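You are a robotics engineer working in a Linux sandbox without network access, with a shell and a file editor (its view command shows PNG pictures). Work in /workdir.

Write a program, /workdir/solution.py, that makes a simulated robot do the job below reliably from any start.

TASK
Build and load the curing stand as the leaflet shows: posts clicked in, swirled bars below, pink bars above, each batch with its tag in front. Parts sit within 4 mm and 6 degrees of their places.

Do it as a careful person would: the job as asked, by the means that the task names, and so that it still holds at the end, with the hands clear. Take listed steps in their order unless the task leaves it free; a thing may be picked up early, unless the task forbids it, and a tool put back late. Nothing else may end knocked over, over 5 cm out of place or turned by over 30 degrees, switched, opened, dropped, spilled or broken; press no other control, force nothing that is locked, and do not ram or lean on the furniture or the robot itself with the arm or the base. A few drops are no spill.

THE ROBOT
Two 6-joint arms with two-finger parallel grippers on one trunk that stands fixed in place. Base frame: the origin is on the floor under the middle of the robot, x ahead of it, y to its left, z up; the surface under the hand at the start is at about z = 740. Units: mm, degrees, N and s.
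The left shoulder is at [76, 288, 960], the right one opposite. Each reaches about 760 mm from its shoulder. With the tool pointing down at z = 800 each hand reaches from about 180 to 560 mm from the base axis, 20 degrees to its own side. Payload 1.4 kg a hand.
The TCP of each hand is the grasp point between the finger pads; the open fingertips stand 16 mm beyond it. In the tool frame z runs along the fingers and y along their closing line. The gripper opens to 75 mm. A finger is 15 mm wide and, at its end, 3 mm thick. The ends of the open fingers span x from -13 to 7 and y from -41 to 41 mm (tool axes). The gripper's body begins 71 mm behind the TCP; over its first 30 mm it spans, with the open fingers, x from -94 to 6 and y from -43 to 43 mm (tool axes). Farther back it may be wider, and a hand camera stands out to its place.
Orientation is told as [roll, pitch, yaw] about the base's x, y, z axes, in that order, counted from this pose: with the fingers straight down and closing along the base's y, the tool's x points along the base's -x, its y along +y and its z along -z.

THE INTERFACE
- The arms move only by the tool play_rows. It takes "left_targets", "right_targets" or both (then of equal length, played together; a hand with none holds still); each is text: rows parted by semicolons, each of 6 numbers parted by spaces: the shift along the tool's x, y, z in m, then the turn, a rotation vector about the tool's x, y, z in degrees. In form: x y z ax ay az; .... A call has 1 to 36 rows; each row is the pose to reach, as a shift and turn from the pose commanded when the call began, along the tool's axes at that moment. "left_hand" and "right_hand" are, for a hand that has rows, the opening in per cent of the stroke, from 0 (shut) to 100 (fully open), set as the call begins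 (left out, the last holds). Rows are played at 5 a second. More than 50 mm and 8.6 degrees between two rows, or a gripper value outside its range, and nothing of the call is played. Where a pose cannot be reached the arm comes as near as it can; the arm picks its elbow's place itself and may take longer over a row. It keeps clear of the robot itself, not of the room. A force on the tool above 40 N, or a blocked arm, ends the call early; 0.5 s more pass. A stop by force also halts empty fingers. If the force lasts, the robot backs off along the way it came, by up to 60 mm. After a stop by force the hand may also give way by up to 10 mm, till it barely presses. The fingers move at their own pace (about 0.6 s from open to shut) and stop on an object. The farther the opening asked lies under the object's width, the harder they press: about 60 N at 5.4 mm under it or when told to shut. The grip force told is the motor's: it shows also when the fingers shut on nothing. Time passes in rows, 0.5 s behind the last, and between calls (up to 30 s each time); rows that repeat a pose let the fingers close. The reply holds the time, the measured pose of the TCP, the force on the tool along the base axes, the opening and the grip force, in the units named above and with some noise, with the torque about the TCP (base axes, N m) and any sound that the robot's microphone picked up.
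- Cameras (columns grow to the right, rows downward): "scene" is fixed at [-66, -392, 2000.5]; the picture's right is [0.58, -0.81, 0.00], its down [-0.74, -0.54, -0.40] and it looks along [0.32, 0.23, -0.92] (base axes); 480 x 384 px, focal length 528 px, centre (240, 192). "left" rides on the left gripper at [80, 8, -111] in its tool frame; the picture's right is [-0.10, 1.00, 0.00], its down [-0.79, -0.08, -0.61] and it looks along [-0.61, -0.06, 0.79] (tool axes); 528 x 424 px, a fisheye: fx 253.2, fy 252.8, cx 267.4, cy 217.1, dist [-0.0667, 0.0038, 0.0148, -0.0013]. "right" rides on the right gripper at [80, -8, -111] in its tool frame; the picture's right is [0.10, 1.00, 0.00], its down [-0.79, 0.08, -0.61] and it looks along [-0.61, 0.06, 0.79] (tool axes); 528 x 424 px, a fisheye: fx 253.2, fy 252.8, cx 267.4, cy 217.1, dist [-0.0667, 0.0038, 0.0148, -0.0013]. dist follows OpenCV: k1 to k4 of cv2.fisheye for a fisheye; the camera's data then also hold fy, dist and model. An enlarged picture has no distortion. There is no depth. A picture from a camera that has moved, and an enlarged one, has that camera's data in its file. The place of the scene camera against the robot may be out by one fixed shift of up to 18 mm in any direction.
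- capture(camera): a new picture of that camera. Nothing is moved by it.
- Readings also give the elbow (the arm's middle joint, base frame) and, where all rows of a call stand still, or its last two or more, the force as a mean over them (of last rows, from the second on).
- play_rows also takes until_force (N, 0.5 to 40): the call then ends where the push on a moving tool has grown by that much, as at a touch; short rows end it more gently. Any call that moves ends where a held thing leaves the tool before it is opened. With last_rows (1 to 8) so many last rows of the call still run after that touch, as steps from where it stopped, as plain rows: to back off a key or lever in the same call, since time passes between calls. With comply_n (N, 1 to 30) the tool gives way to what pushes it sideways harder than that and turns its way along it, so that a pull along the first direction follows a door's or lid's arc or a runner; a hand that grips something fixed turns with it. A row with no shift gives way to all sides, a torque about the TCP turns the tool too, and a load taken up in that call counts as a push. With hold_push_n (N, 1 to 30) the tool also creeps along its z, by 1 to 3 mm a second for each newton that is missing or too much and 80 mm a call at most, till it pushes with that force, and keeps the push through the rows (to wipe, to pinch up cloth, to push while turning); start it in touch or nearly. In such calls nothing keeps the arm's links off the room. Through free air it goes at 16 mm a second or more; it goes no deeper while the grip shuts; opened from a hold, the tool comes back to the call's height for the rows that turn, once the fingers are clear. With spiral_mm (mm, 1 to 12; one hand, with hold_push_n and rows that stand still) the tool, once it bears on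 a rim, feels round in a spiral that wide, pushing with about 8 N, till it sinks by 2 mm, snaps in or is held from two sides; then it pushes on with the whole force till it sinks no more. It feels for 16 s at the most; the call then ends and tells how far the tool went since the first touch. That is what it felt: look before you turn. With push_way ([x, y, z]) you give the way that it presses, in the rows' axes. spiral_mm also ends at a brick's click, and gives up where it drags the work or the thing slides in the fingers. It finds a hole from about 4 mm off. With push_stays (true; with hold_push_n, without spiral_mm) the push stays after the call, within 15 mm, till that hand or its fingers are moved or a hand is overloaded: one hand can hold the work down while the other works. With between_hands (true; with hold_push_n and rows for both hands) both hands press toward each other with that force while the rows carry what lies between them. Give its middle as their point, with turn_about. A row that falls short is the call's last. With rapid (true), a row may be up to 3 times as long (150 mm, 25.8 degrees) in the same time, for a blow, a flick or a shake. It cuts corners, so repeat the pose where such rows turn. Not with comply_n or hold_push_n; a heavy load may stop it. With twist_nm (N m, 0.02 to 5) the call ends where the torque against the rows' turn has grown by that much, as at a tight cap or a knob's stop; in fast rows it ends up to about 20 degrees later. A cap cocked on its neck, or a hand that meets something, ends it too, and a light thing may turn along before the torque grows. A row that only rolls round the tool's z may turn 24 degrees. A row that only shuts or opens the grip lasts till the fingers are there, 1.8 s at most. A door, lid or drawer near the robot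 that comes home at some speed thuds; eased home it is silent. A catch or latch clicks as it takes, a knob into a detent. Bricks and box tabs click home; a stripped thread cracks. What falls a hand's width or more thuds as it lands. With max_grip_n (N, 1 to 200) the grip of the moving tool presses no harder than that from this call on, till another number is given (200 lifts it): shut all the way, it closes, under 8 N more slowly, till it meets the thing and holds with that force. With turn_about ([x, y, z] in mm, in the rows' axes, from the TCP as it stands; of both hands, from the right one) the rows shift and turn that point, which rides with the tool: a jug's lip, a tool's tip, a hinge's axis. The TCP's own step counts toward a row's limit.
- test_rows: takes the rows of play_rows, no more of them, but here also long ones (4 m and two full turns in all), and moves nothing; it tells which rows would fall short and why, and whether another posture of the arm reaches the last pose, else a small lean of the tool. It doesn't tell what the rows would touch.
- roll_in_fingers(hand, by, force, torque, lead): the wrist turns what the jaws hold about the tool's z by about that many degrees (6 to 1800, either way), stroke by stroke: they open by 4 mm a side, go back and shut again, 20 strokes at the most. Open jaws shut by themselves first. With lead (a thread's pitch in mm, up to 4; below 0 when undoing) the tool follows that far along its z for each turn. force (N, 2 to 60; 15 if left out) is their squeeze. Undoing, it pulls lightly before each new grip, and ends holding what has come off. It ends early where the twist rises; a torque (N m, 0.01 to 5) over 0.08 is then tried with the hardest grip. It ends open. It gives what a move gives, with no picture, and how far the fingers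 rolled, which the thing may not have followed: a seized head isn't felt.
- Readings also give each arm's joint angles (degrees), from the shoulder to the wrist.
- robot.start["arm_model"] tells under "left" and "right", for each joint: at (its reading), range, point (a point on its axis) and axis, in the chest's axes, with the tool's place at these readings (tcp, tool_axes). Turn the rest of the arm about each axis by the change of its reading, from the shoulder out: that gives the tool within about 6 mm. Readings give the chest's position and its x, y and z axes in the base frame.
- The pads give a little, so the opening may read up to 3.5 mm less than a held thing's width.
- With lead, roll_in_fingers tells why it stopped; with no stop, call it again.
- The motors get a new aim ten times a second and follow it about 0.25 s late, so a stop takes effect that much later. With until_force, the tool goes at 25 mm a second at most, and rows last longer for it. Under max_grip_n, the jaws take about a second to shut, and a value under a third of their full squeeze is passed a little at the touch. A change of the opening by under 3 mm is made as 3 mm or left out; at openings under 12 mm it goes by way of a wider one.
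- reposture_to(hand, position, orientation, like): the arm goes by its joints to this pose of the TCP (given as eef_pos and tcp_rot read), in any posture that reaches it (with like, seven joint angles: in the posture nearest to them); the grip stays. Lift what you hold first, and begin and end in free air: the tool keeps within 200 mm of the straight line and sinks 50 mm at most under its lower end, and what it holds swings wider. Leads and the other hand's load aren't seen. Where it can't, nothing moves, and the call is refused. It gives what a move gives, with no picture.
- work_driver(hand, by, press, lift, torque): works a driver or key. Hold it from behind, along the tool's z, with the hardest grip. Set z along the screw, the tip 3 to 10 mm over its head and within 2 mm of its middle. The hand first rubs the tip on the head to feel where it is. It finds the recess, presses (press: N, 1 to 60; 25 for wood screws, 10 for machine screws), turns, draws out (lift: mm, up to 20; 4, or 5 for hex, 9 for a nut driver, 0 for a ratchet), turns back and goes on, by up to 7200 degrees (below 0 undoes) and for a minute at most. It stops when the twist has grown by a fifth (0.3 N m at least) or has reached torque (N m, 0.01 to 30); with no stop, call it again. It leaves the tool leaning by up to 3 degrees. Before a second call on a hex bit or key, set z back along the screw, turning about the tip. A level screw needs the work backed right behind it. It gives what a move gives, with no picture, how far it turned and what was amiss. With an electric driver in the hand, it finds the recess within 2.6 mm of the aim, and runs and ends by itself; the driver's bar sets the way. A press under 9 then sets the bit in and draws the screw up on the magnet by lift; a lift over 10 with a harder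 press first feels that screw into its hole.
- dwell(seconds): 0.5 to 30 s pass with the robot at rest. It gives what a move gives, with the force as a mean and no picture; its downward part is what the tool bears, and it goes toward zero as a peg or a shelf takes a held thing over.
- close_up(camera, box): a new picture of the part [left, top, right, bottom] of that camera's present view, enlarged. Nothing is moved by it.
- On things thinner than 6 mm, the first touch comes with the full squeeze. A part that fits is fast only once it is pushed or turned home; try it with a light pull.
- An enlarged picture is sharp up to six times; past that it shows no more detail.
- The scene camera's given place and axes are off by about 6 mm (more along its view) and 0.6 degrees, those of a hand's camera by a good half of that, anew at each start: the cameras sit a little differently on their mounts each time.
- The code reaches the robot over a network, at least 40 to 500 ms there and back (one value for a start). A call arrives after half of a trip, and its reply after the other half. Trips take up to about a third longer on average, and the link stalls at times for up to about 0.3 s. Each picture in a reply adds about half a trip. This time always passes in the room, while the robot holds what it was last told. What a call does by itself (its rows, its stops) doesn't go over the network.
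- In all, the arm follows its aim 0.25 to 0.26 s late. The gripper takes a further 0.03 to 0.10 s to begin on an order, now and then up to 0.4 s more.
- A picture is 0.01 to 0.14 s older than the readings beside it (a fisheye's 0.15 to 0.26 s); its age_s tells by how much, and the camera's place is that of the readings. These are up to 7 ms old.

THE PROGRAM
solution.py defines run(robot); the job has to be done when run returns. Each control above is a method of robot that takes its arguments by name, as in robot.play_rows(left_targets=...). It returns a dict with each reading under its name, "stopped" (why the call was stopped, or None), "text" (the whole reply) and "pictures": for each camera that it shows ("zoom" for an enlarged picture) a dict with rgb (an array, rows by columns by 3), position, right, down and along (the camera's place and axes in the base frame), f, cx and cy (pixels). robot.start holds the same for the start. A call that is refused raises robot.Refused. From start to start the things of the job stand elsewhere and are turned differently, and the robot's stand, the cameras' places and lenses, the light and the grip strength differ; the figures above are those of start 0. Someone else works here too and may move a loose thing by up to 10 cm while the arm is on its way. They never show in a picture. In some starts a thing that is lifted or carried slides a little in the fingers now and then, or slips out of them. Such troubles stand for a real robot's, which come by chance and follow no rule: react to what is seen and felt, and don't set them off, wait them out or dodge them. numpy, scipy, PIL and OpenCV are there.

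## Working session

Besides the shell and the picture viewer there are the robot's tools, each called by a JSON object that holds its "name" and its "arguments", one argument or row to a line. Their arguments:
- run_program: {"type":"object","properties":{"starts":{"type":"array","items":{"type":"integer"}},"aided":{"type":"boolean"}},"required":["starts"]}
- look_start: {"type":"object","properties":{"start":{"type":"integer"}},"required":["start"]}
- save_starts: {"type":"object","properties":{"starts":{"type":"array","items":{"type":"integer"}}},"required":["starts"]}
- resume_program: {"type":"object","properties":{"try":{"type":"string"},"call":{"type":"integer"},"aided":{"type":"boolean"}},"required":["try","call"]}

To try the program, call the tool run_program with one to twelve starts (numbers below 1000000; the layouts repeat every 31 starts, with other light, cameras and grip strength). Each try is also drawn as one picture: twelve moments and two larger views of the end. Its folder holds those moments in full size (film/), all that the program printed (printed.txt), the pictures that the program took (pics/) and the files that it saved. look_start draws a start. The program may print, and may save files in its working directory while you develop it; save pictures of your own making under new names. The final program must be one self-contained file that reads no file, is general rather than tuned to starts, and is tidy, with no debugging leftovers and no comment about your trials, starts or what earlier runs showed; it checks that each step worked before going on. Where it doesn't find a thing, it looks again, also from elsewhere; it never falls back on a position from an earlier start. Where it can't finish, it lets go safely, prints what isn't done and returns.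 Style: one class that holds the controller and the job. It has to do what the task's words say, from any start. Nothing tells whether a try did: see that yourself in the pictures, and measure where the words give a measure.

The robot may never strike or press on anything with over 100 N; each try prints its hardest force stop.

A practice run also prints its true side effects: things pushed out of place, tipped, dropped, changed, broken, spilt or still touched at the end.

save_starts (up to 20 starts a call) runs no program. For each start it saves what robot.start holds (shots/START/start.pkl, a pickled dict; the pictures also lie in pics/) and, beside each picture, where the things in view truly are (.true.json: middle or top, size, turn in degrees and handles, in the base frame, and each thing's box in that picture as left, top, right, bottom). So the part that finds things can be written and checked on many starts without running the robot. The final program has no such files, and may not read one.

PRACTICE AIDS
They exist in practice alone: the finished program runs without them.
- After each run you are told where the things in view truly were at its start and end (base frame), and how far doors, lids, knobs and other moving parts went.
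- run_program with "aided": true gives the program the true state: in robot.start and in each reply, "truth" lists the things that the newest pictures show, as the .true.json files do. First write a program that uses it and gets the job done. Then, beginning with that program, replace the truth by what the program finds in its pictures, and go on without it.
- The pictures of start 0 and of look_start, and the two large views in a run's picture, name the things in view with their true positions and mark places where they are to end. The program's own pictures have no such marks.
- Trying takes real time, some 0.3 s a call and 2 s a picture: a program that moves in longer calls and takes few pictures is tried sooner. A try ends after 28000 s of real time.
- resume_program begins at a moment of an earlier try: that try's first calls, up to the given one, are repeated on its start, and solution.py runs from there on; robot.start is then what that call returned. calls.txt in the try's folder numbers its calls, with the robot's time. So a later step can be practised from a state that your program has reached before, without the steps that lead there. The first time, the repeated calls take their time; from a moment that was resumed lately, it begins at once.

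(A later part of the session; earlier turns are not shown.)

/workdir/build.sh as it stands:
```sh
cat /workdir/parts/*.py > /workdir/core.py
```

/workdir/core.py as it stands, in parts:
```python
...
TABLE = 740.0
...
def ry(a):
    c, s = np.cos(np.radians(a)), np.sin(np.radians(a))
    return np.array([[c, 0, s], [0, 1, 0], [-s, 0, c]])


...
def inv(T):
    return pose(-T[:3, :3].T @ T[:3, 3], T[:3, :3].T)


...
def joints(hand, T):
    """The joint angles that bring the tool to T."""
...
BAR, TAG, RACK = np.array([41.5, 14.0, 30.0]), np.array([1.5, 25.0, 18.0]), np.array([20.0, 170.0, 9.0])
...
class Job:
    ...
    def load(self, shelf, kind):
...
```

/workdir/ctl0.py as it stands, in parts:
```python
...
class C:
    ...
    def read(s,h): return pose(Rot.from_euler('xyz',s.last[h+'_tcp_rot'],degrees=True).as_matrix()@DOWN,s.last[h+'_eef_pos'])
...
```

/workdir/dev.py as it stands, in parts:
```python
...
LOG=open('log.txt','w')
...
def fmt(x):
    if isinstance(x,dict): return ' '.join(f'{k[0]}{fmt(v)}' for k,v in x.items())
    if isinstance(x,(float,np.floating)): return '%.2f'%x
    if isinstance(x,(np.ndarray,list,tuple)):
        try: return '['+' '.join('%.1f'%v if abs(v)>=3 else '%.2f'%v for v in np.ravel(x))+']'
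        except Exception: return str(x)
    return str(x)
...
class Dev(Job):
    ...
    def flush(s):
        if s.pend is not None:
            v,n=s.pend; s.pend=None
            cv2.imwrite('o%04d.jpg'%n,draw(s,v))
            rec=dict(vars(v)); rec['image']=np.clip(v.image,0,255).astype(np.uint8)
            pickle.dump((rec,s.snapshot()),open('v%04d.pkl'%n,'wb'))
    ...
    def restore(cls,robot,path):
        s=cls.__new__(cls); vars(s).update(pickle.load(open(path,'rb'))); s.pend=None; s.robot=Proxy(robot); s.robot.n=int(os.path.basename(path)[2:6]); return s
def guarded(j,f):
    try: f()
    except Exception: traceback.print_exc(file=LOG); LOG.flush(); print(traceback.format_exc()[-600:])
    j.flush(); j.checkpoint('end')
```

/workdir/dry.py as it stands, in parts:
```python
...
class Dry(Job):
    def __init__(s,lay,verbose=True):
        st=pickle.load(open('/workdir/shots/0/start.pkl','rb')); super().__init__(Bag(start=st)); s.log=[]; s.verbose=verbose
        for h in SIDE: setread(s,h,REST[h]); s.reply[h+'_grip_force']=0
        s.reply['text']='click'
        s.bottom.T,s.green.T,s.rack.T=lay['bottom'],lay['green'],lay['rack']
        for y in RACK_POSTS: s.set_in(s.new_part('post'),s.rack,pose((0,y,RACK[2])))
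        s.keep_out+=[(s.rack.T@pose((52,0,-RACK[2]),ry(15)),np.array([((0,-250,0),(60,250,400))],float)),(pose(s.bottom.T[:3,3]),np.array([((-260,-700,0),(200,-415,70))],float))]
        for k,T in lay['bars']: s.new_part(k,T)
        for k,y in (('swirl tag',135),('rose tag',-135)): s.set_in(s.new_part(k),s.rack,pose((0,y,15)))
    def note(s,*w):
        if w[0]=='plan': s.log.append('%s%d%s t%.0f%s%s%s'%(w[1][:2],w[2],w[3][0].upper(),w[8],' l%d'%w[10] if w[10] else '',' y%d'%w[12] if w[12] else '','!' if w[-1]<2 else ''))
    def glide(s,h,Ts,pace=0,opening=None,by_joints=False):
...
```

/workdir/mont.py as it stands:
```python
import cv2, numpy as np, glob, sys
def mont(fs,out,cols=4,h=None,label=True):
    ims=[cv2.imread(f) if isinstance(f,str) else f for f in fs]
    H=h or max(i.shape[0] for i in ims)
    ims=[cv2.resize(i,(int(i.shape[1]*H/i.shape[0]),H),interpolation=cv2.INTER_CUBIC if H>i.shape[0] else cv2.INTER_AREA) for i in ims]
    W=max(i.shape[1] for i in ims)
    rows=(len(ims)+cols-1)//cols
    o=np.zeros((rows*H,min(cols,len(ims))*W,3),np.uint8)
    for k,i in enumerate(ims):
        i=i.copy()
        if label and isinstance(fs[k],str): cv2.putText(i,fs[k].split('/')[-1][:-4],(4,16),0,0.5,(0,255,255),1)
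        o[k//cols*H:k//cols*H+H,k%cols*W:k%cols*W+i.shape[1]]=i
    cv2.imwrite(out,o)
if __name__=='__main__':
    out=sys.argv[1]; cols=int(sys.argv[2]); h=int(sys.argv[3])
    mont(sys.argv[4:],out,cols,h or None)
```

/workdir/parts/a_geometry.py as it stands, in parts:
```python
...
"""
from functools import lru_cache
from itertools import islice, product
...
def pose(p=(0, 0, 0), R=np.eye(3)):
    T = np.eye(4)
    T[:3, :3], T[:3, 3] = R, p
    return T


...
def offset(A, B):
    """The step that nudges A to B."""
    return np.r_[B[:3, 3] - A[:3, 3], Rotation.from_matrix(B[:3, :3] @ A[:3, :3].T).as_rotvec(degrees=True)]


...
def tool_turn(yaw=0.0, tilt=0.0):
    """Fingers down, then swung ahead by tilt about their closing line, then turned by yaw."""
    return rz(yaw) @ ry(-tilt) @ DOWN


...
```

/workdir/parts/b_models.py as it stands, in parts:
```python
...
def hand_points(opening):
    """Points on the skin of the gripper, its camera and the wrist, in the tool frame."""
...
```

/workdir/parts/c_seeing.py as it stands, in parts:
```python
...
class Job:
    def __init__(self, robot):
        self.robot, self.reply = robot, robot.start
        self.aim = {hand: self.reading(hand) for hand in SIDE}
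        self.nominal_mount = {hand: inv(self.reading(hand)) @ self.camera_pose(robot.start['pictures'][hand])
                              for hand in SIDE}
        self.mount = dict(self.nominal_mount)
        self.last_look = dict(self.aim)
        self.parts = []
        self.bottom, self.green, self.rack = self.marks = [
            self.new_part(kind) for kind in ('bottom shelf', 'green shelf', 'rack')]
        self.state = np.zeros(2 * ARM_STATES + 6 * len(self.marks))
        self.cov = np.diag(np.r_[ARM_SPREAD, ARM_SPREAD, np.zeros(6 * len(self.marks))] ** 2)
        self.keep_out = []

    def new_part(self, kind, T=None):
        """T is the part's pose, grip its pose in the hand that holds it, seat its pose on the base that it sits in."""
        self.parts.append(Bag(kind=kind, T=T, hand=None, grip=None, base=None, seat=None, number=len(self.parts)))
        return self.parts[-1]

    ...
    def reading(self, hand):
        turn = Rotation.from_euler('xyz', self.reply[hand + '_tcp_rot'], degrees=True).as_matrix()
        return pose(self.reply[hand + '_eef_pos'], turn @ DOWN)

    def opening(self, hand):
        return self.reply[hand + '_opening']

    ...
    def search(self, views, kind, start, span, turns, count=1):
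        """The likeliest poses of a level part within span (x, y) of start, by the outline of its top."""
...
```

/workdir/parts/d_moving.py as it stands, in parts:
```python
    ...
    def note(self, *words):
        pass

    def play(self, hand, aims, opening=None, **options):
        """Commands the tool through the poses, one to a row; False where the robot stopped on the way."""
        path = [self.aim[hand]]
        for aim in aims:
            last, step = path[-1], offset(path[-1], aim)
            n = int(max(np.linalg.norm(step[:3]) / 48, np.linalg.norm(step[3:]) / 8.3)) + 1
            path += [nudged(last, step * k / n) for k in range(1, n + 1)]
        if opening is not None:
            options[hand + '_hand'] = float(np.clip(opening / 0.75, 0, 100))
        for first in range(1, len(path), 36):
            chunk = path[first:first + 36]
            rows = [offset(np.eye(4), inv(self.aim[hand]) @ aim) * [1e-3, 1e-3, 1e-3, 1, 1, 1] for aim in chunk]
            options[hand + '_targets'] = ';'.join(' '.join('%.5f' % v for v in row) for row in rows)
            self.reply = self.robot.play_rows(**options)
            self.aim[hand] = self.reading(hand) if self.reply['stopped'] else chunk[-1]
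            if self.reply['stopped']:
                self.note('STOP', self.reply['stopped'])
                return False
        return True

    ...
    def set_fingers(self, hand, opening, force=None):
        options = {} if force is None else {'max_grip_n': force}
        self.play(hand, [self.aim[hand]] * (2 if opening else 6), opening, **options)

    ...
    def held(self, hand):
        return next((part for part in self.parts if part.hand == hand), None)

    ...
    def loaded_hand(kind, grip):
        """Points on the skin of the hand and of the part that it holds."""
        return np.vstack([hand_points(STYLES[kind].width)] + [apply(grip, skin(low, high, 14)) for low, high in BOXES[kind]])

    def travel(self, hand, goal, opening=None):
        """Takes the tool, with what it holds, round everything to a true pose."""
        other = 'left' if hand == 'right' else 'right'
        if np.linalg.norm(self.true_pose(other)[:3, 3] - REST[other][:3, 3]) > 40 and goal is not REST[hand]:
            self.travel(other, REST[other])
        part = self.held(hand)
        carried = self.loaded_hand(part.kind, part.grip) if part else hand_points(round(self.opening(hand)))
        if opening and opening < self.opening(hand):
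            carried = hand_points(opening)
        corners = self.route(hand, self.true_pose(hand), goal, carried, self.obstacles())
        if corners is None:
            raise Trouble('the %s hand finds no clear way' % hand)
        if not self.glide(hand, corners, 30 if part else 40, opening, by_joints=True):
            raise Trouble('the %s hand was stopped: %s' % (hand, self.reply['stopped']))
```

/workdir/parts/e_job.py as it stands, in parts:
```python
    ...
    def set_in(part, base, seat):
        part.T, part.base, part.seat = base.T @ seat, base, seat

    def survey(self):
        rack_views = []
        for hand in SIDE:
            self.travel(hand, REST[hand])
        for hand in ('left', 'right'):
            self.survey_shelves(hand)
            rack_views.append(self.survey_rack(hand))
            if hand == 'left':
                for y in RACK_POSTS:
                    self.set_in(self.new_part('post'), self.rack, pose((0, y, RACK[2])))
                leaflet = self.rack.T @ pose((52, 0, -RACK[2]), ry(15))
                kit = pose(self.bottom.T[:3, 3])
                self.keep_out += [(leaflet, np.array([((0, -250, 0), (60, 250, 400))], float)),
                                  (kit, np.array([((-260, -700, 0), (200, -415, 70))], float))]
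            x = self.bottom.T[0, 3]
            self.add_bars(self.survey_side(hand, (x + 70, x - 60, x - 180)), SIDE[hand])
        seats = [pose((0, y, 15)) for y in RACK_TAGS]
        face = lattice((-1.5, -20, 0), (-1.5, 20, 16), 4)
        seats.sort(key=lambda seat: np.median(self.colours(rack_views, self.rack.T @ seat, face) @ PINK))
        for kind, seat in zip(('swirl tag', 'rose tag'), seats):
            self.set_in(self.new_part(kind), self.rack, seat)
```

View /tmp/m.png

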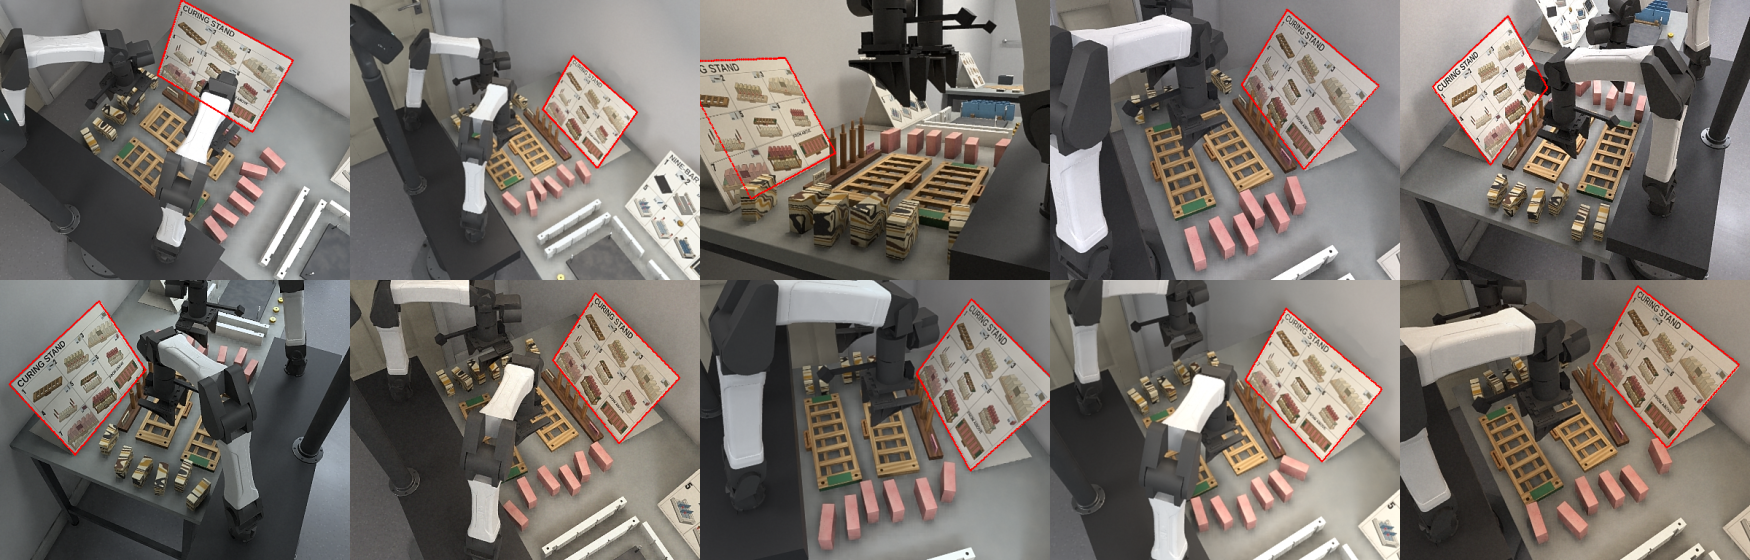

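```bash
cd /workdir
python3 - <<'E'
p='/workdir/parts/e_job.py'; s=open(p).read()
s=s.replace('''                leaflet = self.rack.T @ pose((52, 0, -RACK[2]), ry(15))
                kit = pose(self.bottom.T[:3, 3])
                self.keep_out += [(leaflet, np.array([((0, -250, 0), (60, 250, 400))], float)),
                                  (kit, np.array([((-260, -700, 0), (200, -415, 70))], float))]
''','')
s=s.replace('''            self.set_in(self.new_part(kind), self.rack, seat)''','''            self.set_in(self.new_part(kind), self.rack, seat)
        self.fence()

    def fence(self):
        """Keeps the hands off the leaflet, which leans back behind all the parts, and off the next workplace."""
        foot = max(self.rack.T[0, 3] + 50, *(part.T[0, 3] + 15 for part in self.parts))
        self.keep_out = [(pose((foot, self.bottom.T[1, 3], TABLE), ry(30)), np.array([((0, -300, 40), (60, 300, 330))], float)),
                         (pose(self.bottom.T[:3, 3]), np.array([((-260, -700, 0), (200, -415, 70))], float))]''')
open(p,'w').write(s)
p='/workdir/dry.py'; s=open(p).read()
import re
s=re.sub(r"        s.keep_out\+=.*\n","",s)
s=s.replace("pose((0,y,15)))\n","pose((0,y,15)))\n        s.fence()\n")
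open(p,'w').write(s)
E
python3 dry.py 5; sh build.sh; cat > solution.py <<'E'
import sys
sys.path.insert(0,'/workdir')
from dev import *
def run(robot):
    j=Dev(robot); guarded(j,j.work)
E
cat > lg.sh <<'E'
#!/bin/sh
# lg.sh run [from] [to] : compact log
awk -v a=${2:-0} -v b=${3:-99999} '!($1~/^[0-9]+$/) || ($1>=a && $1<=b)' $1/log.txt | grep -v -E "${X:- glide | settle | look |CHECKPOINT}" | sed -e 's/\([ [-]\)0\.\([0-9]\)/\1.\2/g' | cut -c1-${W:-200}
E
chmod +x lg.sh
```

```text
5 OK 6s sw13R t20 l21 | sw14R t10 | sw15L t20 | sw16L t10 | sw17L t10 | sw18L t10 | sw19L t25 | ro20R t20! | po6R t22 | po3R t15 | po5R t22 | po4R t15 | gr1R t0 | pi7R t20 l-7 | pi8R t10 | pi9R t10 | pi10R t10 | pi11R t10 | pi12R t10 l7 | ro20R t20
```

{"name": "run_program", "arguments": {
  "starts": [0]
}}

```text
start 0: the program ran to its end; ended at 0 s after 0 calls; force stops 0; side effects: none; picture: runs/017_start0/film.png
truly, at the start (base frame, mm): bottom slatted shelf middle [408.0, -118.0, 748.0], turned -92.0 degrees; green-ended shelf middle [243.0, -127.0, 748.0], turned -93.0 degrees; swirled soap bar middle [209.0, 144.0, 770.0], turned -111.0 degrees; swirled soap bar middle [273.0, 133.0, 770.0], turned -90.0 degrees; swirled soap bar middle [337.0, 144.0, 770.0], turned -81.0 degrees; swirled soap bar middle [403.0, 133.0, 770.0], turned -92.0 degrees; swirled soap bar middle [458.0, 150.0, 770.0], turned -94.0 degrees; swirled soap bar middle [528.0, 144.0, 770.0], turned -86.0 degrees; batch tag middle [538.0, 32.0, 764.0], turned -94.0 degrees; rose clay soap bar middle [210.0, -376.0, 770.0], turned -106.0 degrees; rose clay soap bar middle [267.0, -377.0, 770.0], turned -90.0 degrees; rose clay soap bar middle [330.0, -396.0, 770.0], turned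 -94.0 degrees; rose clay soap bar middle [389.0, -393.0, 770.0], turned -95.0 degrees; rose clay soap bar middle [450.0, -371.0, 770.0], turned -70.0 degrees; rose clay soap bar middle [523.0, -404.0, 770.0], turned -102.0 degrees; batch tag middle [520.0, -238.0, 764.0], turned -94.0 degrees
truly, at the end (base frame, mm): bottom slatted shelf middle [408.0, -118.0, 748.0], turned -92.0 degrees; green-ended shelf middle [243.0, -127.0, 748.0], turned -93.0 degrees; swirled soap bar middle [209.0, 144.0, 770.0], turned -111.0 degrees; swirled soap bar middle [273.0, 133.0, 770.0], turned -90.0 degrees; swirled soap bar middle [337.0, 144.0, 770.0], turned -81.0 degrees; swirled soap bar middle [403.0, 133.0, 770.0], turned -92.0 degrees; swirled soap bar middle [458.0, 150.0, 770.0], turned -94.0 degrees; swirled soap bar middle [528.0, 144.0, 770.0], turned -86.0 degrees; batch tag middle [538.0, 32.0, 764.0], turned -94.0 degrees; rose clay soap bar middle [210.0, -376.0, 770.0], turned -106.0 degrees; rose clay soap bar middle [267.0, -377.0, 770.0], turned -90.0 degrees; rose clay soap bar middle [330.0, -396.0, 770.0], turned -94.0 degrees; rose clay soap bar middle [389.0, -393.0, 770.0], turned -95.0 degrees; rose clay soap bar middle [450.0, -371.0, 770.0], turned -70.0 degrees; rose clay soap bar middle [523.0, -404.0, 770.0], turned -102.0 degrees; batch tag middle [520.0, -238.0, 764.0], turned -94.0 degrees
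lf.obstacles())
  File "/workdir/core.py", line 858, in route
    ends = [(T[:3, 3], min(self.clearance(hand, T, carried, obstacles) - 2.5, 1.5)) for T in (start, goal)]
                           ~~~~~~~~~~~~~~^^^^^^^^^^^^^^^^^^^^^^^^^^^^^
  File "/workdir/core.py", line 851, in clearance
    room = min(points[:, 2].min() - TABLE + 1, gap(points, obstacles))
                                               ~~~^^^^^^^^^^^^^^^^^^^
  File "/workdir/core.py", line 151, in gap
    middles, axes, halves = obstacles
    ^^^^^^^^^^^^^^^^^^^^^
ValueError: not enough values to unpack (expected 3, got 0)
```

```bash
cd /workdir; ./lg.sh runs/017_start0 24 | head -120
```

```text
Traceback (most recent call last):
  File "/workdir/dev.py", line 58, in guarded
    try: f()
         ~^^
  File "/workdir/core.py", line 1208, in work
    self.survey()
    ~~~~~~~~~~~^^
  File "/workdir/core.py", line 972, in survey
    self.travel(hand, REST[hand])
    ~~~~~~~~~~~^^^^^^^^^^^^^^^^^^
  File "/workdir/core.py", line 908, in travel
    corners = self.route(hand, self.true_pose(hand), goal, carried, self.obstacles())
  File "/workdir/core.py", line 858, in route
    ends = [(T[:3, 3], min(self.clearance(hand, T, carried, obstacles) - 2.5, 1.5)) for T in (start, goal)]
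                           ~~~~~~~~~~~~~~^^^^^^^^^^^^^^^^^^^^^^^^^^^^^
  File "/workdir/core.py", line 851, in clearance
    room = min(points[:, 2].min() - TABLE + 1, gap(points, obstacles))
                                               ~~~^^^^^^^^^^^^^^^^^^^
  File "/workdir/core.py", line 151, in gap
    middles, axes, halves = obstacles
    ^^^^^^^^^^^^^^^^^^^^^
ValueError: not enough values to unpack (expected 3, got 0)
```

```bash
cd /workdir && python3 - <<'E'
p='/workdir/parts/c_seeing.py'; s=open(p).read()
s=s.replace("self.keep_out = []","self.keep_out = [(np.eye(4), np.array([((0, -2000, 0), (2000, 2000, TABLE - 1))]))]")
open(p,'w').write(s)
p='/workdir/parts/e_job.py'; s=open(p).read()
s=s.replace("self.keep_out = [(pose((foot","self.keep_out += [(pose((foot")
open(p,'w').write(s)
p='/workdir/parts/d_moving.py'; s=open(p).read()
s=s.replace("room = min(points[:, 2].min() - TABLE + 1, gap(points, obstacles))","room = gap(points, obstacles)")
open(p,'w').write(s)
E
python3 dry.py 0; sh build.sh
```

```text
0 OK 6s sw13R t0 l7 | sw14R t10 | sw15R t20 | sw16L t20 | sw17L t10 | sw18L t10 | sw19L t20 | ro20R t25 | po6R t22 | po3R t15 | po5R t15 | po4R t15 | gr1R t0 | pi7R t35 | pi8R t10 | pi9R t10 | pi10R t10 | pi11R t10 | pi12R t10 | ro20R t25
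```

{"name": "run_program", "arguments": {
  "starts": [0]
}}

```text
start 0: the program ran to its end; ended at 86 s after 34 calls; force stops 0; side effects: none; picture: runs/018_start0/film.png
truly, at the start (base frame, mm): bottom slatted shelf middle [408.0, -118.0, 748.0], turned -92.0 degrees; green-ended shelf middle [243.0, -127.0, 748.0], turned -93.0 degrees; swirled soap bar middle [209.0, 144.0, 770.0], turned -111.0 degrees; swirled soap bar middle [273.0, 133.0, 770.0], turned -90.0 degrees; swirled soap bar middle [337.0, 144.0, 770.0], turned -81.0 degrees; swirled soap bar middle [403.0, 133.0, 770.0], turned -92.0 degrees; swirled soap bar middle [458.0, 150.0, 770.0], turned -94.0 degrees; swirled soap bar middle [528.0, 144.0, 770.0], turned -86.0 degrees; batch tag middle [538.0, 32.0, 764.0], turned -94.0 degrees; rose clay soap bar middle [210.0, -376.0, 770.0], turned -106.0 degrees; rose clay soap bar middle [267.0, -377.0, 770.0], turned -90.0 degrees; rose clay soap bar middle [330.0, -396.0, 770.0], turned -94.0 degrees; rose clay soap bar middle [389.0, -393.0, 770.0], turned -95.0 degrees; rose clay soap bar middle [450.0, -371.0, 770.0], turned -70.0 degrees; rose clay soap bar middle [523.0, -404.0, 770.0], turned -102.0 degrees; batch tag middle [520.0, -238.0, 764.0], turned -94.0 degrees
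truly, at the end (base frame, mm): bottom slatted shelf middle [408.0, -118.0, 748.0], turned -92.0 degrees; green-ended shelf middle [243.0, -127.0, 748.0], turned -93.0 degrees; swirled soap bar middle [209.0, 144.0, 770.0], turned -111.0 degrees; swirled soap bar middle [273.0, 133.0, 770.0], turned -90.0 degrees; swirled soap bar middle [337.0, 144.0, 770.0], turned -81.0 degrees; swirled soap bar middle [403.0, 133.0, 770.0], turned -92.0 degrees; swirled soap bar middle [458.0, 150.0, 770.0], turned -94.0 degrees; swirled soap bar middle [528.0, 144.0, 770.0], turned -86.0 degrees; batch tag middle [538.0, 32.0, 764.0], turned -94.0 degrees; rose clay soap bar middle [210.0, -376.0, 770.0], turned -106.0 degrees; rose clay soap bar middle [267.0, -377.0, 770.0], turned -90.0 degrees; rose clay soap bar middle [330.0, -396.0, 770.0], turned -94.0 degrees; rose clay soap bar middle [389.0, -393.0, 770.0], turned -95.0 degrees; rose clay soap bar middle [450.0, -371.0, 770.0], turned -70.0 degrees; rose clay soap bar middle [523.0, -404.0, 770.0], turned -102.0 degrees; batch tag middle [520.0, -238.0, 764.0], turned -94.0 degrees
py", line 58, in guarded
    try: f()
         ~^^
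  File "/workdir/core.py", line 1209, in work
    self.build()
    ~~~~~~~~~~^^
  File "/workdir/core.py", line 1197, in build
    self.load(self.bottom, 'swirled bar')
    ~~~~~~~~~^^^^^^^^^^^^^^^^^^^^^^^^^^^^
  File "/workdir/core.py", line 1172, in load
    self.transfer(plan)
    ~~~~~~~~~~~~~^^^^^^
  File "/workdir/core.py", line 1149, in transfer
    self.take(plan)
    ~~~~~~~~~^^^^^^
  File "/workdir/core.py", line 1089, in take
    raise Trouble('the fingers missed the %s' % part.kind)
core.Trouble: the fingers missed the swirled bar
```

```bash
cd /workdir; ./lg.sh runs/018_start0 24 | head -120
```

```text
25 72 follow swirled bar [-7.7 2.23 -.16 .16 .13 -1.20] .97
27 73 follow swirled bar [-.22 -.36 -.01 .11 -.03 .00] 1.00
29 74 follow swirled bar [.45 .28 -.07 .05 -.02 -.30] .98
31 80 at grasp [4.0 -6.8 123.1 1.88 -.64 .85]
32 84 closed .00 24.50
Traceback (most recent call last):
  File "/workdir/dev.py", line 58, in guarded
    try: f()
         ~^^
  File "/workdir/core.py", line 1209, in work
    self.build()
    ~~~~~~~~~~^^
  File "/workdir/core.py", line 1197, in build
    self.load(self.bottom, 'swirled bar')
    ~~~~~~~~~^^^^^^^^^^^^^^^^^^^^^^^^^^^^
  File "/workdir/core.py", line 1172, in load
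    self.transfer(plan)
    ~~~~~~~~~~~~~^^^^^^
  File "/workdir/core.py", line 1149, in transfer
    self.take(plan)
    ~~~~~~~~~^^^^^^
  File "/workdir/core.py", line 1089, in take
    raise Trouble('the fingers missed the %s' % part.kind)
core.Trouble: the fingers missed the swirled bar
```

```bash
cd /workdir && X=zzz ./lg.sh runs/018_start0 20 | head -24; cat > w1.py <<'E'
from off import *
import core
for n in (25,27,29):
    rec,s=pickle.load(open(f'runs/018_start0/v{n:04d}.pkl','rb')); r=s['reply']
    print(n,r['right_eef_pos'],r['right_tcp_rot'],r['right_joint angles'],r['right_elbow'],r['right_wrist_force'],r['left_eef_pos'],s['aim']['right'][:3,3], joints('right',s['aim']['right']))
E
python3 w1.py; python3 mont.py /tmp/m.png 3 384 runs/018_start0/film/10*.png runs/018_start0/o0029.jpg
```

```text
20 58 glide right [.61 2.09 -.70 .06 -.24 .42]
21 58 look right [362.8 -339.6 913.9] jump [-.34 -1.01 -.36 .06 .11 -.11] b1.00 g1.00 r1.00
22 61 glide right [.59 .13 1.82 .04 -.60 .02]
23 61 look right [242.2 -340.7 915.5] jump [-.90 -.75 -1.21 -.04 .01 -.21] b1.00 g1.00 r0.92
23 61 bar pink bar .94 [518.7 -412.6] 76.60
23 61 bar pink bar .93 [446.3 -378.2] -71.09
23 61 bar pink bar .92 [385.5 -399.3] 83.74
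23 61 bar pink bar .89 [326.1 -401.3] 84.54
23 61 bar pink bar .88 [205.2 -378.9] 73.17
23 61 bar pink bar .86 [263.2 -381.1] -91.12
23 61 plan swirled bar 7 right turn 0 0 tilt .00 lean 0 y .00 open 44 spare 4.00
23 61 CHECKPOINT swirled_bar
24 72 glide right [-3.8 -2.87 37.9 .52 .54 .01]
25 72 look right [217.4 128.0 868.3] jump [2.31 -3.3 -.81 -.70 -.26 -.14] b1.00 g1.00 r0.99
25 72 follow swirled bar [-7.7 2.23 -.16 .16 .13 -1.20] .97
26 73 glide right [4.9 -3.3 63.6 1.30 -.47 .84]
27 73 look right [216.8 135.1 894.4] jump [.64 1.23 -1.12 .23 -.12 .05] b1.00 g1.00 r1.00
27 73 follow swirled bar [-.22 -.36 -.01 .11 -.03 .00] 1.00
28 74 glide right [2.75 -9.4 64.6 -.33 .12 .79]
29 74 look right [213.3 127.8 896.2] jump [-.58 -.27 -.45 -.14 .01 -.05] b1.00 g1.00 r0.97
29 74 follow swirled bar [.45 .28 -.07 .05 -.02 -.30] .98
30 80 settle right [3.4 -10.0 80.1 1.29 -.47 .84]
31 80 glide right [3.2 -10.2 121.2 1.28 -.45 .84]
31 80 at grasp [4.0 -6.8 123.1 1.88 -.64 .85]
25 [208.7, 143.7, 868.7] [1.0, -2.0, 72.8] [71.2, 61.8, 0.0, 36.1, 80.2, 88.9, -1.6] [141.1, -60.9, 1085.0] [1.0, 0.7, 2.5] [287.2, 420.5, 971.3] [207.23 145.24 819.94] [71.48 64.76 41.71 73.01  0.91  1.11]
27 [207.1, 148.9, 895.6] [1.0, -3.8, 72.6] [71.6, 62.9, 0.0, 27.5, 85.8, 88.9, -1.0] [140.9, -57.9, 1079.8] [-0.5, -4.7, -1.4] [287.2, 420.5, 971.3] [200.37 155.19 839.12] [72.46 61.96 42.35 72.11  0.9  -0.92]
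29 [204.3, 141.7, 897.5] [1.1, -2.0, 72.5] [71.6, 62.9, 0.0, 27.4, 87.7, 88.9, -0.9] [140.1, -58.0, 1080.0] [2.3, 2.5, -0.9] [287.1, 420.4, 971.2] [198.21 149.07 821.99] [72.47 63.78 43.05 71.95  0.92 -0.98]
```

View /tmp/m.png

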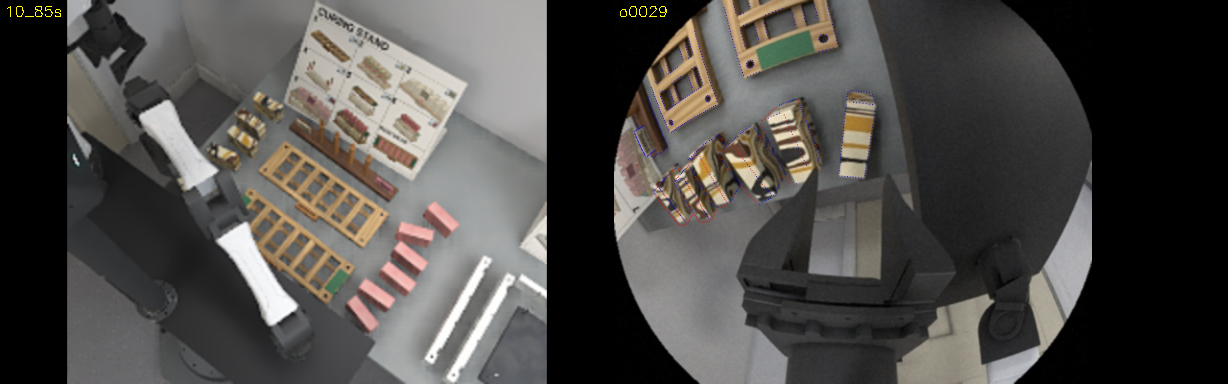

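```bash
cd /workdir && cat > solution.py <<'E'
import sys,re
sys.path.insert(0,'/workdir')
from dev import *
def run(robot):
    j=Dev.restore(robot,'/workdir/runs/018_start0/ck0023_swirled_bar.pkl'); h='right'
    def test(Ts):
        rows=[offset(np.eye(4), inv(j.aim[h]) @ T) * [1e-3,1e-3,1e-3,1,1,1] for T in Ts]
        try: return robot.test_rows(**{h+'_targets':';'.join(' '.join('%.5f'%v for v in row) for row in rows)})['text']
        except robot.Refused as e: return 'REFUSED '+str(e)
    for x in (207,220,240,260):
      for yaw in (72,):
        print(x,yaw,test([pose((300,0,900),tool_turn(yaw,0)),pose((260,144,880),tool_turn(yaw,0))]+[pose((x,144,z),tool_turn(yaw,0)) for z in range(880,779,-10)]),file=LOG)
    play=j.play
    def p2(hand,aims,opening=None,**o):
        print('TEST',test(aims[::2]),[fmt(a[:3,3]) for a in aims[-16::2]],fmt(j.reading(h)[:3,3]),file=LOG)
        r=play(hand,aims,opening,**o); print(j.reply['text'][-700:],file=LOG); return r
    j.play=p2
    bar=j.parts[7]; j.travel(h,pose((215.5,133,831),tool_turn(70,0)),44)
    LOG.flush()
E
```

```text
(no output)
```

{"name": "resume_program", "arguments": {
  "try": "018_start0",
  "call": 23
}}

```text
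start 0: the program ran to its end; ended at 68 s after 6 calls; force stops 0; side effects: none; picture: runs/019_start0/film.png
truly, at the start (base frame, mm): bottom slatted shelf middle [408.0, -118.0, 748.0], turned -92.0 degrees; green-ended shelf middle [243.0, -127.0, 748.0], turned -93.0 degrees; swirled soap bar middle [209.0, 144.0, 770.0], turned -111.0 degrees; swirled soap bar middle [273.0, 133.0, 770.0], turned -90.0 degrees; swirled soap bar middle [337.0, 144.0, 770.0], turned -81.0 degrees; swirled soap bar middle [403.0, 133.0, 770.0], turned -92.0 degrees; swirled soap bar middle [458.0, 150.0, 770.0], turned -94.0 degrees; swirled soap bar middle [528.0, 144.0, 770.0], turned -86.0 degrees; batch tag middle [538.0, 32.0, 764.0], turned -94.0 degrees; rose clay soap bar middle [210.0, -376.0, 770.0], turned -106.0 degrees; rose clay soap bar middle [267.0, -377.0, 770.0], turned -90.0 degrees; rose clay soap bar middle [330.0, -396.0, 770.0], turned -94.0 degrees; rose clay soap bar middle [389.0, -393.0, 770.0], turned -95.0 degrees; rose clay soap bar middle [450.0, -371.0, 770.0], turned -70.0 degrees; rose clay soap bar middle [523.0, -404.0, 770.0], turned -102.0 degrees; batch tag middle [520.0, -238.0, 764.0], turned -94.0 degrees
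truly, at the end (base frame, mm): bottom slatted shelf middle [408.0, -118.0, 748.0], turned -92.0 degrees; green-ended shelf middle [243.0, -127.0, 748.0], turned -93.0 degrees; swirled soap bar middle [209.0, 144.0, 770.0], turned -111.0 degrees; swirled soap bar middle [273.0, 133.0, 770.0], turned -90.0 degrees; swirled soap bar middle [337.0, 144.0, 770.0], turned -81.0 degrees; swirled soap bar middle [403.0, 133.0, 770.0], turned -92.0 degrees; swirled soap bar middle [458.0, 150.0, 770.0], turned -94.0 degrees; swirled soap bar middle [528.0, 144.0, 770.0], turned -86.0 degrees; batch tag middle [538.0, 32.0, 764.0], turned -94.0 degrees; rose clay soap bar middle [210.0, -376.0, 770.0], turned -106.0 degrees; rose clay soap bar middle [267.0, -377.0, 770.0], turned -90.0 degrees; rose clay soap bar middle [330.0, -396.0, 770.0], turned -94.0 degrees; rose clay soap bar middle [389.0, -393.0, 770.0], turned -95.0 degrees; rose clay soap bar middle [450.0, -371.0, 770.0], turned -70.0 degrees; rose clay soap bar middle [523.0, -404.0, 770.0], turned -102.0 degrees; batch tag middle [520.0, -238.0, 764.0], turned -94.0 degrees
```

```bash
cd /workdir && cat $(ls -d runs/019*)/log.txt | cut -c1-500
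```

```text
207 72 right hand would fall short: row 2, 3, 6, 7, 8, 9, 10, 11, 12, 13 (row 2: joint 4 at its end (1 is at the shoulder); short by 29.0 mm and 0.0 degrees; no clear posture reaches the last pose from here; it does with the tool turned by [9.0, 29.0, 0.0] degrees about the base axes)
220 72 right hand would fall short: row 2, 3, 10, 11, 12, 13 (row 2: joint 4 at its end (1 is at the shoulder); short by 29.0 mm and 0.0 degrees; no clear posture reaches the last pose from here; it does with the tool turned by [5.0, 14.0, 0.0] degrees about the base axes)
240 72 right hand would fall short: row 2, 3, 4, 5, 6 (row 2: joint 4 at its end (1 is at the shoulder); short by 29.0 mm and 0.0 degrees; another posture of the arm reaches the last pose)
260 72 right hand would fall short: row 2, 3, 4, 5, 6, 7, 8, 9 (row 2: joint 4 at its end (1 is at the shoulder); short by 29.0 mm and 0.0 degrees; another posture of the arm reaches the last pose)
TEST right hand would fall short: row 14, 15 (row 14: the arm would meet the robot's body; short by 17.0 mm and 0.0 degrees; no clear posture reaches the last pose from here) ['[326.4 -7.3 952.0]', '[294.3 51.3 938.9]', '[257.2 95.3 924.5]', '[224.5 123.5 912.2]', '[204.9 137.1 904.8]', '[202.2 138.8 903.8]', '[203.6 143.4 858.9]', '[203.9 144.5 820.0]'] [248.2 -333.4 915.0]
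rce: 0.0
left_joint angles: [-23.4, 7.3, 0.0, 99.2, 75.8, 90.3, -26.2]
left_elbow: [109.0, 321.0, 1222.1]
right_eef_pos: [204.9, 141.6, 887.3]
right_tcp_rot: [1.0, -2.5, 74.0]
right_wrist_force: [0.2, 0.0, 2.3]
right_wrist_torque: [-0.04, 0.01, 0.08]
right_opening: 44.0
right_grip_force: 0.1
right_joint angles: [71.6, 60.1, 0.0, 35.1, 82.3, 88.9, -2.4]
right_elbow: [138.0, -64.0, 1091.8]
right hand out of reach, approached as far as the arm can: row 27 (row 27: the arm would meet the robot's body; short by 17.0 mm and 0.0 degrees)
right joints allow a turn about the tool's z of: [120.0, -120.0]
chest position: [-0.1, 0.0, 960.1]
chest axes: [[1.0, 0.0, 0.0], [0.0, 1.0, 0.0], [0.0, 0.0, 1.0]]
24 68 glide right [-4.3 -4.3 56.5 0.99 0.44 0.13]
```

```bash
cd /workdir
python3 - <<'E'
p='/workdir/parts/d_moving.py'; s=open(p).read()
s=s.replace('''            self.aim[hand] = self.reading(hand) if self.reply['stopped'] else chunk[-1]
''','''            self.aim[hand] = chunk[-1]
            short = re.search(r'out of reach[^(]*?(\\d+) \\(', self.reply['text'])
            if short:
                self.note('SHORT', len(chunk), [l for l in self.reply['text'].split('\\n') if 'out of reach' in l])
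            if self.reply['stopped'] or short and int(short[1]) == len(chunk):
                self.aim[hand] = self.reading(hand)
''')
s=s.replace('''        part = self.held(hand)
        carried = self.loaded_hand(part.kind, part.grip) if part else hand_points(round(self.opening(hand)))
        if opening and opening < self.opening(hand):
            carried = hand_points(opening)
''','''        if opening and opening < self.opening(hand) - 3:
            self.set_fingers(hand, opening)
        part = self.held(hand)
        carried = self.loaded_hand(part.kind, part.grip) if part else hand_points(opening or round(self.opening(hand)))
''')
open(p,'w').write(s)
p='/workdir/parts/a_geometry.py'; s=open(p).read()
s=s.replace("from functools","import re\nfrom functools")
open(p,'w').write(s)
E
sh build.sh; cat > solution.py <<'E'
import sys
sys.path.insert(0,'/workdir')
from dev import *
def run(robot):
    j=Dev.restore(robot,'/workdir/runs/018_start0/ck0023_swirled_bar.pkl'); guarded(j,j.build)
E
```

```text
(no output)
```

{"name": "resume_program", "arguments": {
  "try": "018_start0",
  "call": 23
}}

```text
start 0: the program ran to its end; ended at 78 s after 8 calls; force stops 0; side effects: none; picture: runs/020_start0/film.png
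truly, at the start (base frame, mm): bottom slatted shelf middle [408.0, -118.0, 748.0], turned -92.0 degrees; green-ended shelf middle [243.0, -127.0, 748.0], turned -93.0 degrees; swirled soap bar middle [209.0, 144.0, 770.0], turned -111.0 degrees; swirled soap bar middle [273.0, 133.0, 770.0], turned -90.0 degrees; swirled soap bar middle [337.0, 144.0, 770.0], turned -81.0 degrees; swirled soap bar middle [403.0, 133.0, 770.0], turned -92.0 degrees; swirled soap bar middle [458.0, 150.0, 770.0], turned -94.0 degrees; swirled soap bar middle [528.0, 144.0, 770.0], turned -86.0 degrees; batch tag middle [538.0, 32.0, 764.0], turned -94.0 degrees; rose clay soap bar middle [210.0, -376.0, 770.0], turned -106.0 degrees; rose clay soap bar middle [267.0, -377.0, 770.0], turned -90.0 degrees; rose clay soap bar middle [330.0, -396.0, 770.0], turned -94.0 degrees; rose clay soap bar middle [389.0, -393.0, 770.0], turned -95.0 degrees; rose clay soap bar middle [450.0, -371.0, 770.0], turned -70.0 degrees; rose clay soap bar middle [523.0, -404.0, 770.0], turned -102.0 degrees; batch tag middle [520.0, -238.0, 764.0], turned -94.0 degrees
truly, at the end (base frame, mm): bottom slatted shelf middle [408.0, -118.0, 748.0], turned -92.0 degrees; green-ended shelf middle [243.0, -127.0, 748.0], turned -93.0 degrees; swirled soap bar middle [209.0, 144.0, 770.0], turned -111.0 degrees; swirled soap bar middle [273.0, 133.0, 770.0], turned -90.0 degrees; swirled soap bar middle [337.0, 144.0, 770.0], turned -81.0 degrees; swirled soap bar middle [403.0, 133.0, 770.0], turned -92.0 degrees; swirled soap bar middle [458.0, 150.0, 770.0], turned -94.0 degrees; swirled soap bar middle [528.0, 144.0, 770.0], turned -86.0 degrees; batch tag middle [538.0, 32.0, 764.0], turned -94.0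 degrees; rose clay soap bar middle [210.0, -376.0, 770.0], turned -106.0 degrees; rose clay soap bar middle [267.0, -377.0, 770.0], turned -90.0 degrees; rose clay soap bar middle [330.0, -396.0, 770.0], turned -94.0 degrees; rose clay soap bar middle [389.0, -393.0, 770.0], turned -95.0 degrees; rose clay soap bar middle [450.0, -371.0, 770.0], turned -70.0 degrees; rose clay soap bar middle [523.0, -404.0, 770.0], turned -102.0 degrees; batch tag middle [520.0, -238.0, 764.0], turned -94.0 degrees
Traceback (most recent call last):
  File "/workdir/dev.py", line 58, in guarded
    try: f()
         ~^^
  File "/workdir/core.py", line 1203, in build
    self.load(self.bottom, 'swirled bar')
    ~~~~~~~~~^^^^^^^^^^^^^^^^^^^^^^^^^^^^
  File "/workdir/core.py", line 1178, in load
    self.transfer(plan)
    ~~~~~~~~~~~~~^^^^^^
  File "/workdir/core.py", line 1155, in transfer
    self.take(plan)
    ~~~~~~~~~^^^^^^
  File "/workdir/core.py", line 1095, in take
    raise Trouble('the fingers missed the %s' % part.kind)
core.Trouble: the fingers missed the swirled bar
```

```bash
cd /workdir; ./lg.sh runs/020_start0 | head -120
```

```text
23 61 plan swirled bar 7 right turn 0 0 tilt .00 lean 0 y .00 open 44 spare 4.00
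26 70 follow swirled bar [-7.8 1.90 -.39 .18 .11 -1.10] .98
27 71 SHORT 20 ["right hand out of reach, approached as far as the arm can: row 1 (row 1: the arm would meet the robot's body; short by 9.0 mm and 1.0 degrees)"]
28 72 SHORT 6 ["right hand out of reach, approached as far as the arm can: row 1 (row 1: the arm would meet the robot's body; short by 7.0 mm and .0 degrees)"]
28 72 at grasp [4.0 -2.92 39.7 -.53 .31 1.10]
29 76 closed .00 25.20
Traceback (most recent call last):
  File "/workdir/dev.py", line 58, in guarded
    try: f()
         ~^^
  File "/workdir/core.py", line 1203, in build
    self.load(self.bottom, 'swirled bar')
    ~~~~~~~~~^^^^^^^^^^^^^^^^^^^^^^^^^^^^
  File "/workdir/core.py", line 1178, in load
    self.transfer(plan)
    ~~~~~~~~~~~~~^^^^^^
  File "/workdir/core.py", line 1155, in transfer
    self.take(plan)
    ~~~~~~~~~^^^^^^
  File "/workdir/core.py", line 1095, in take
    raise Trouble('the fingers missed the %s' % part.kind)
core.Trouble: the fingers missed the swirled bar
```

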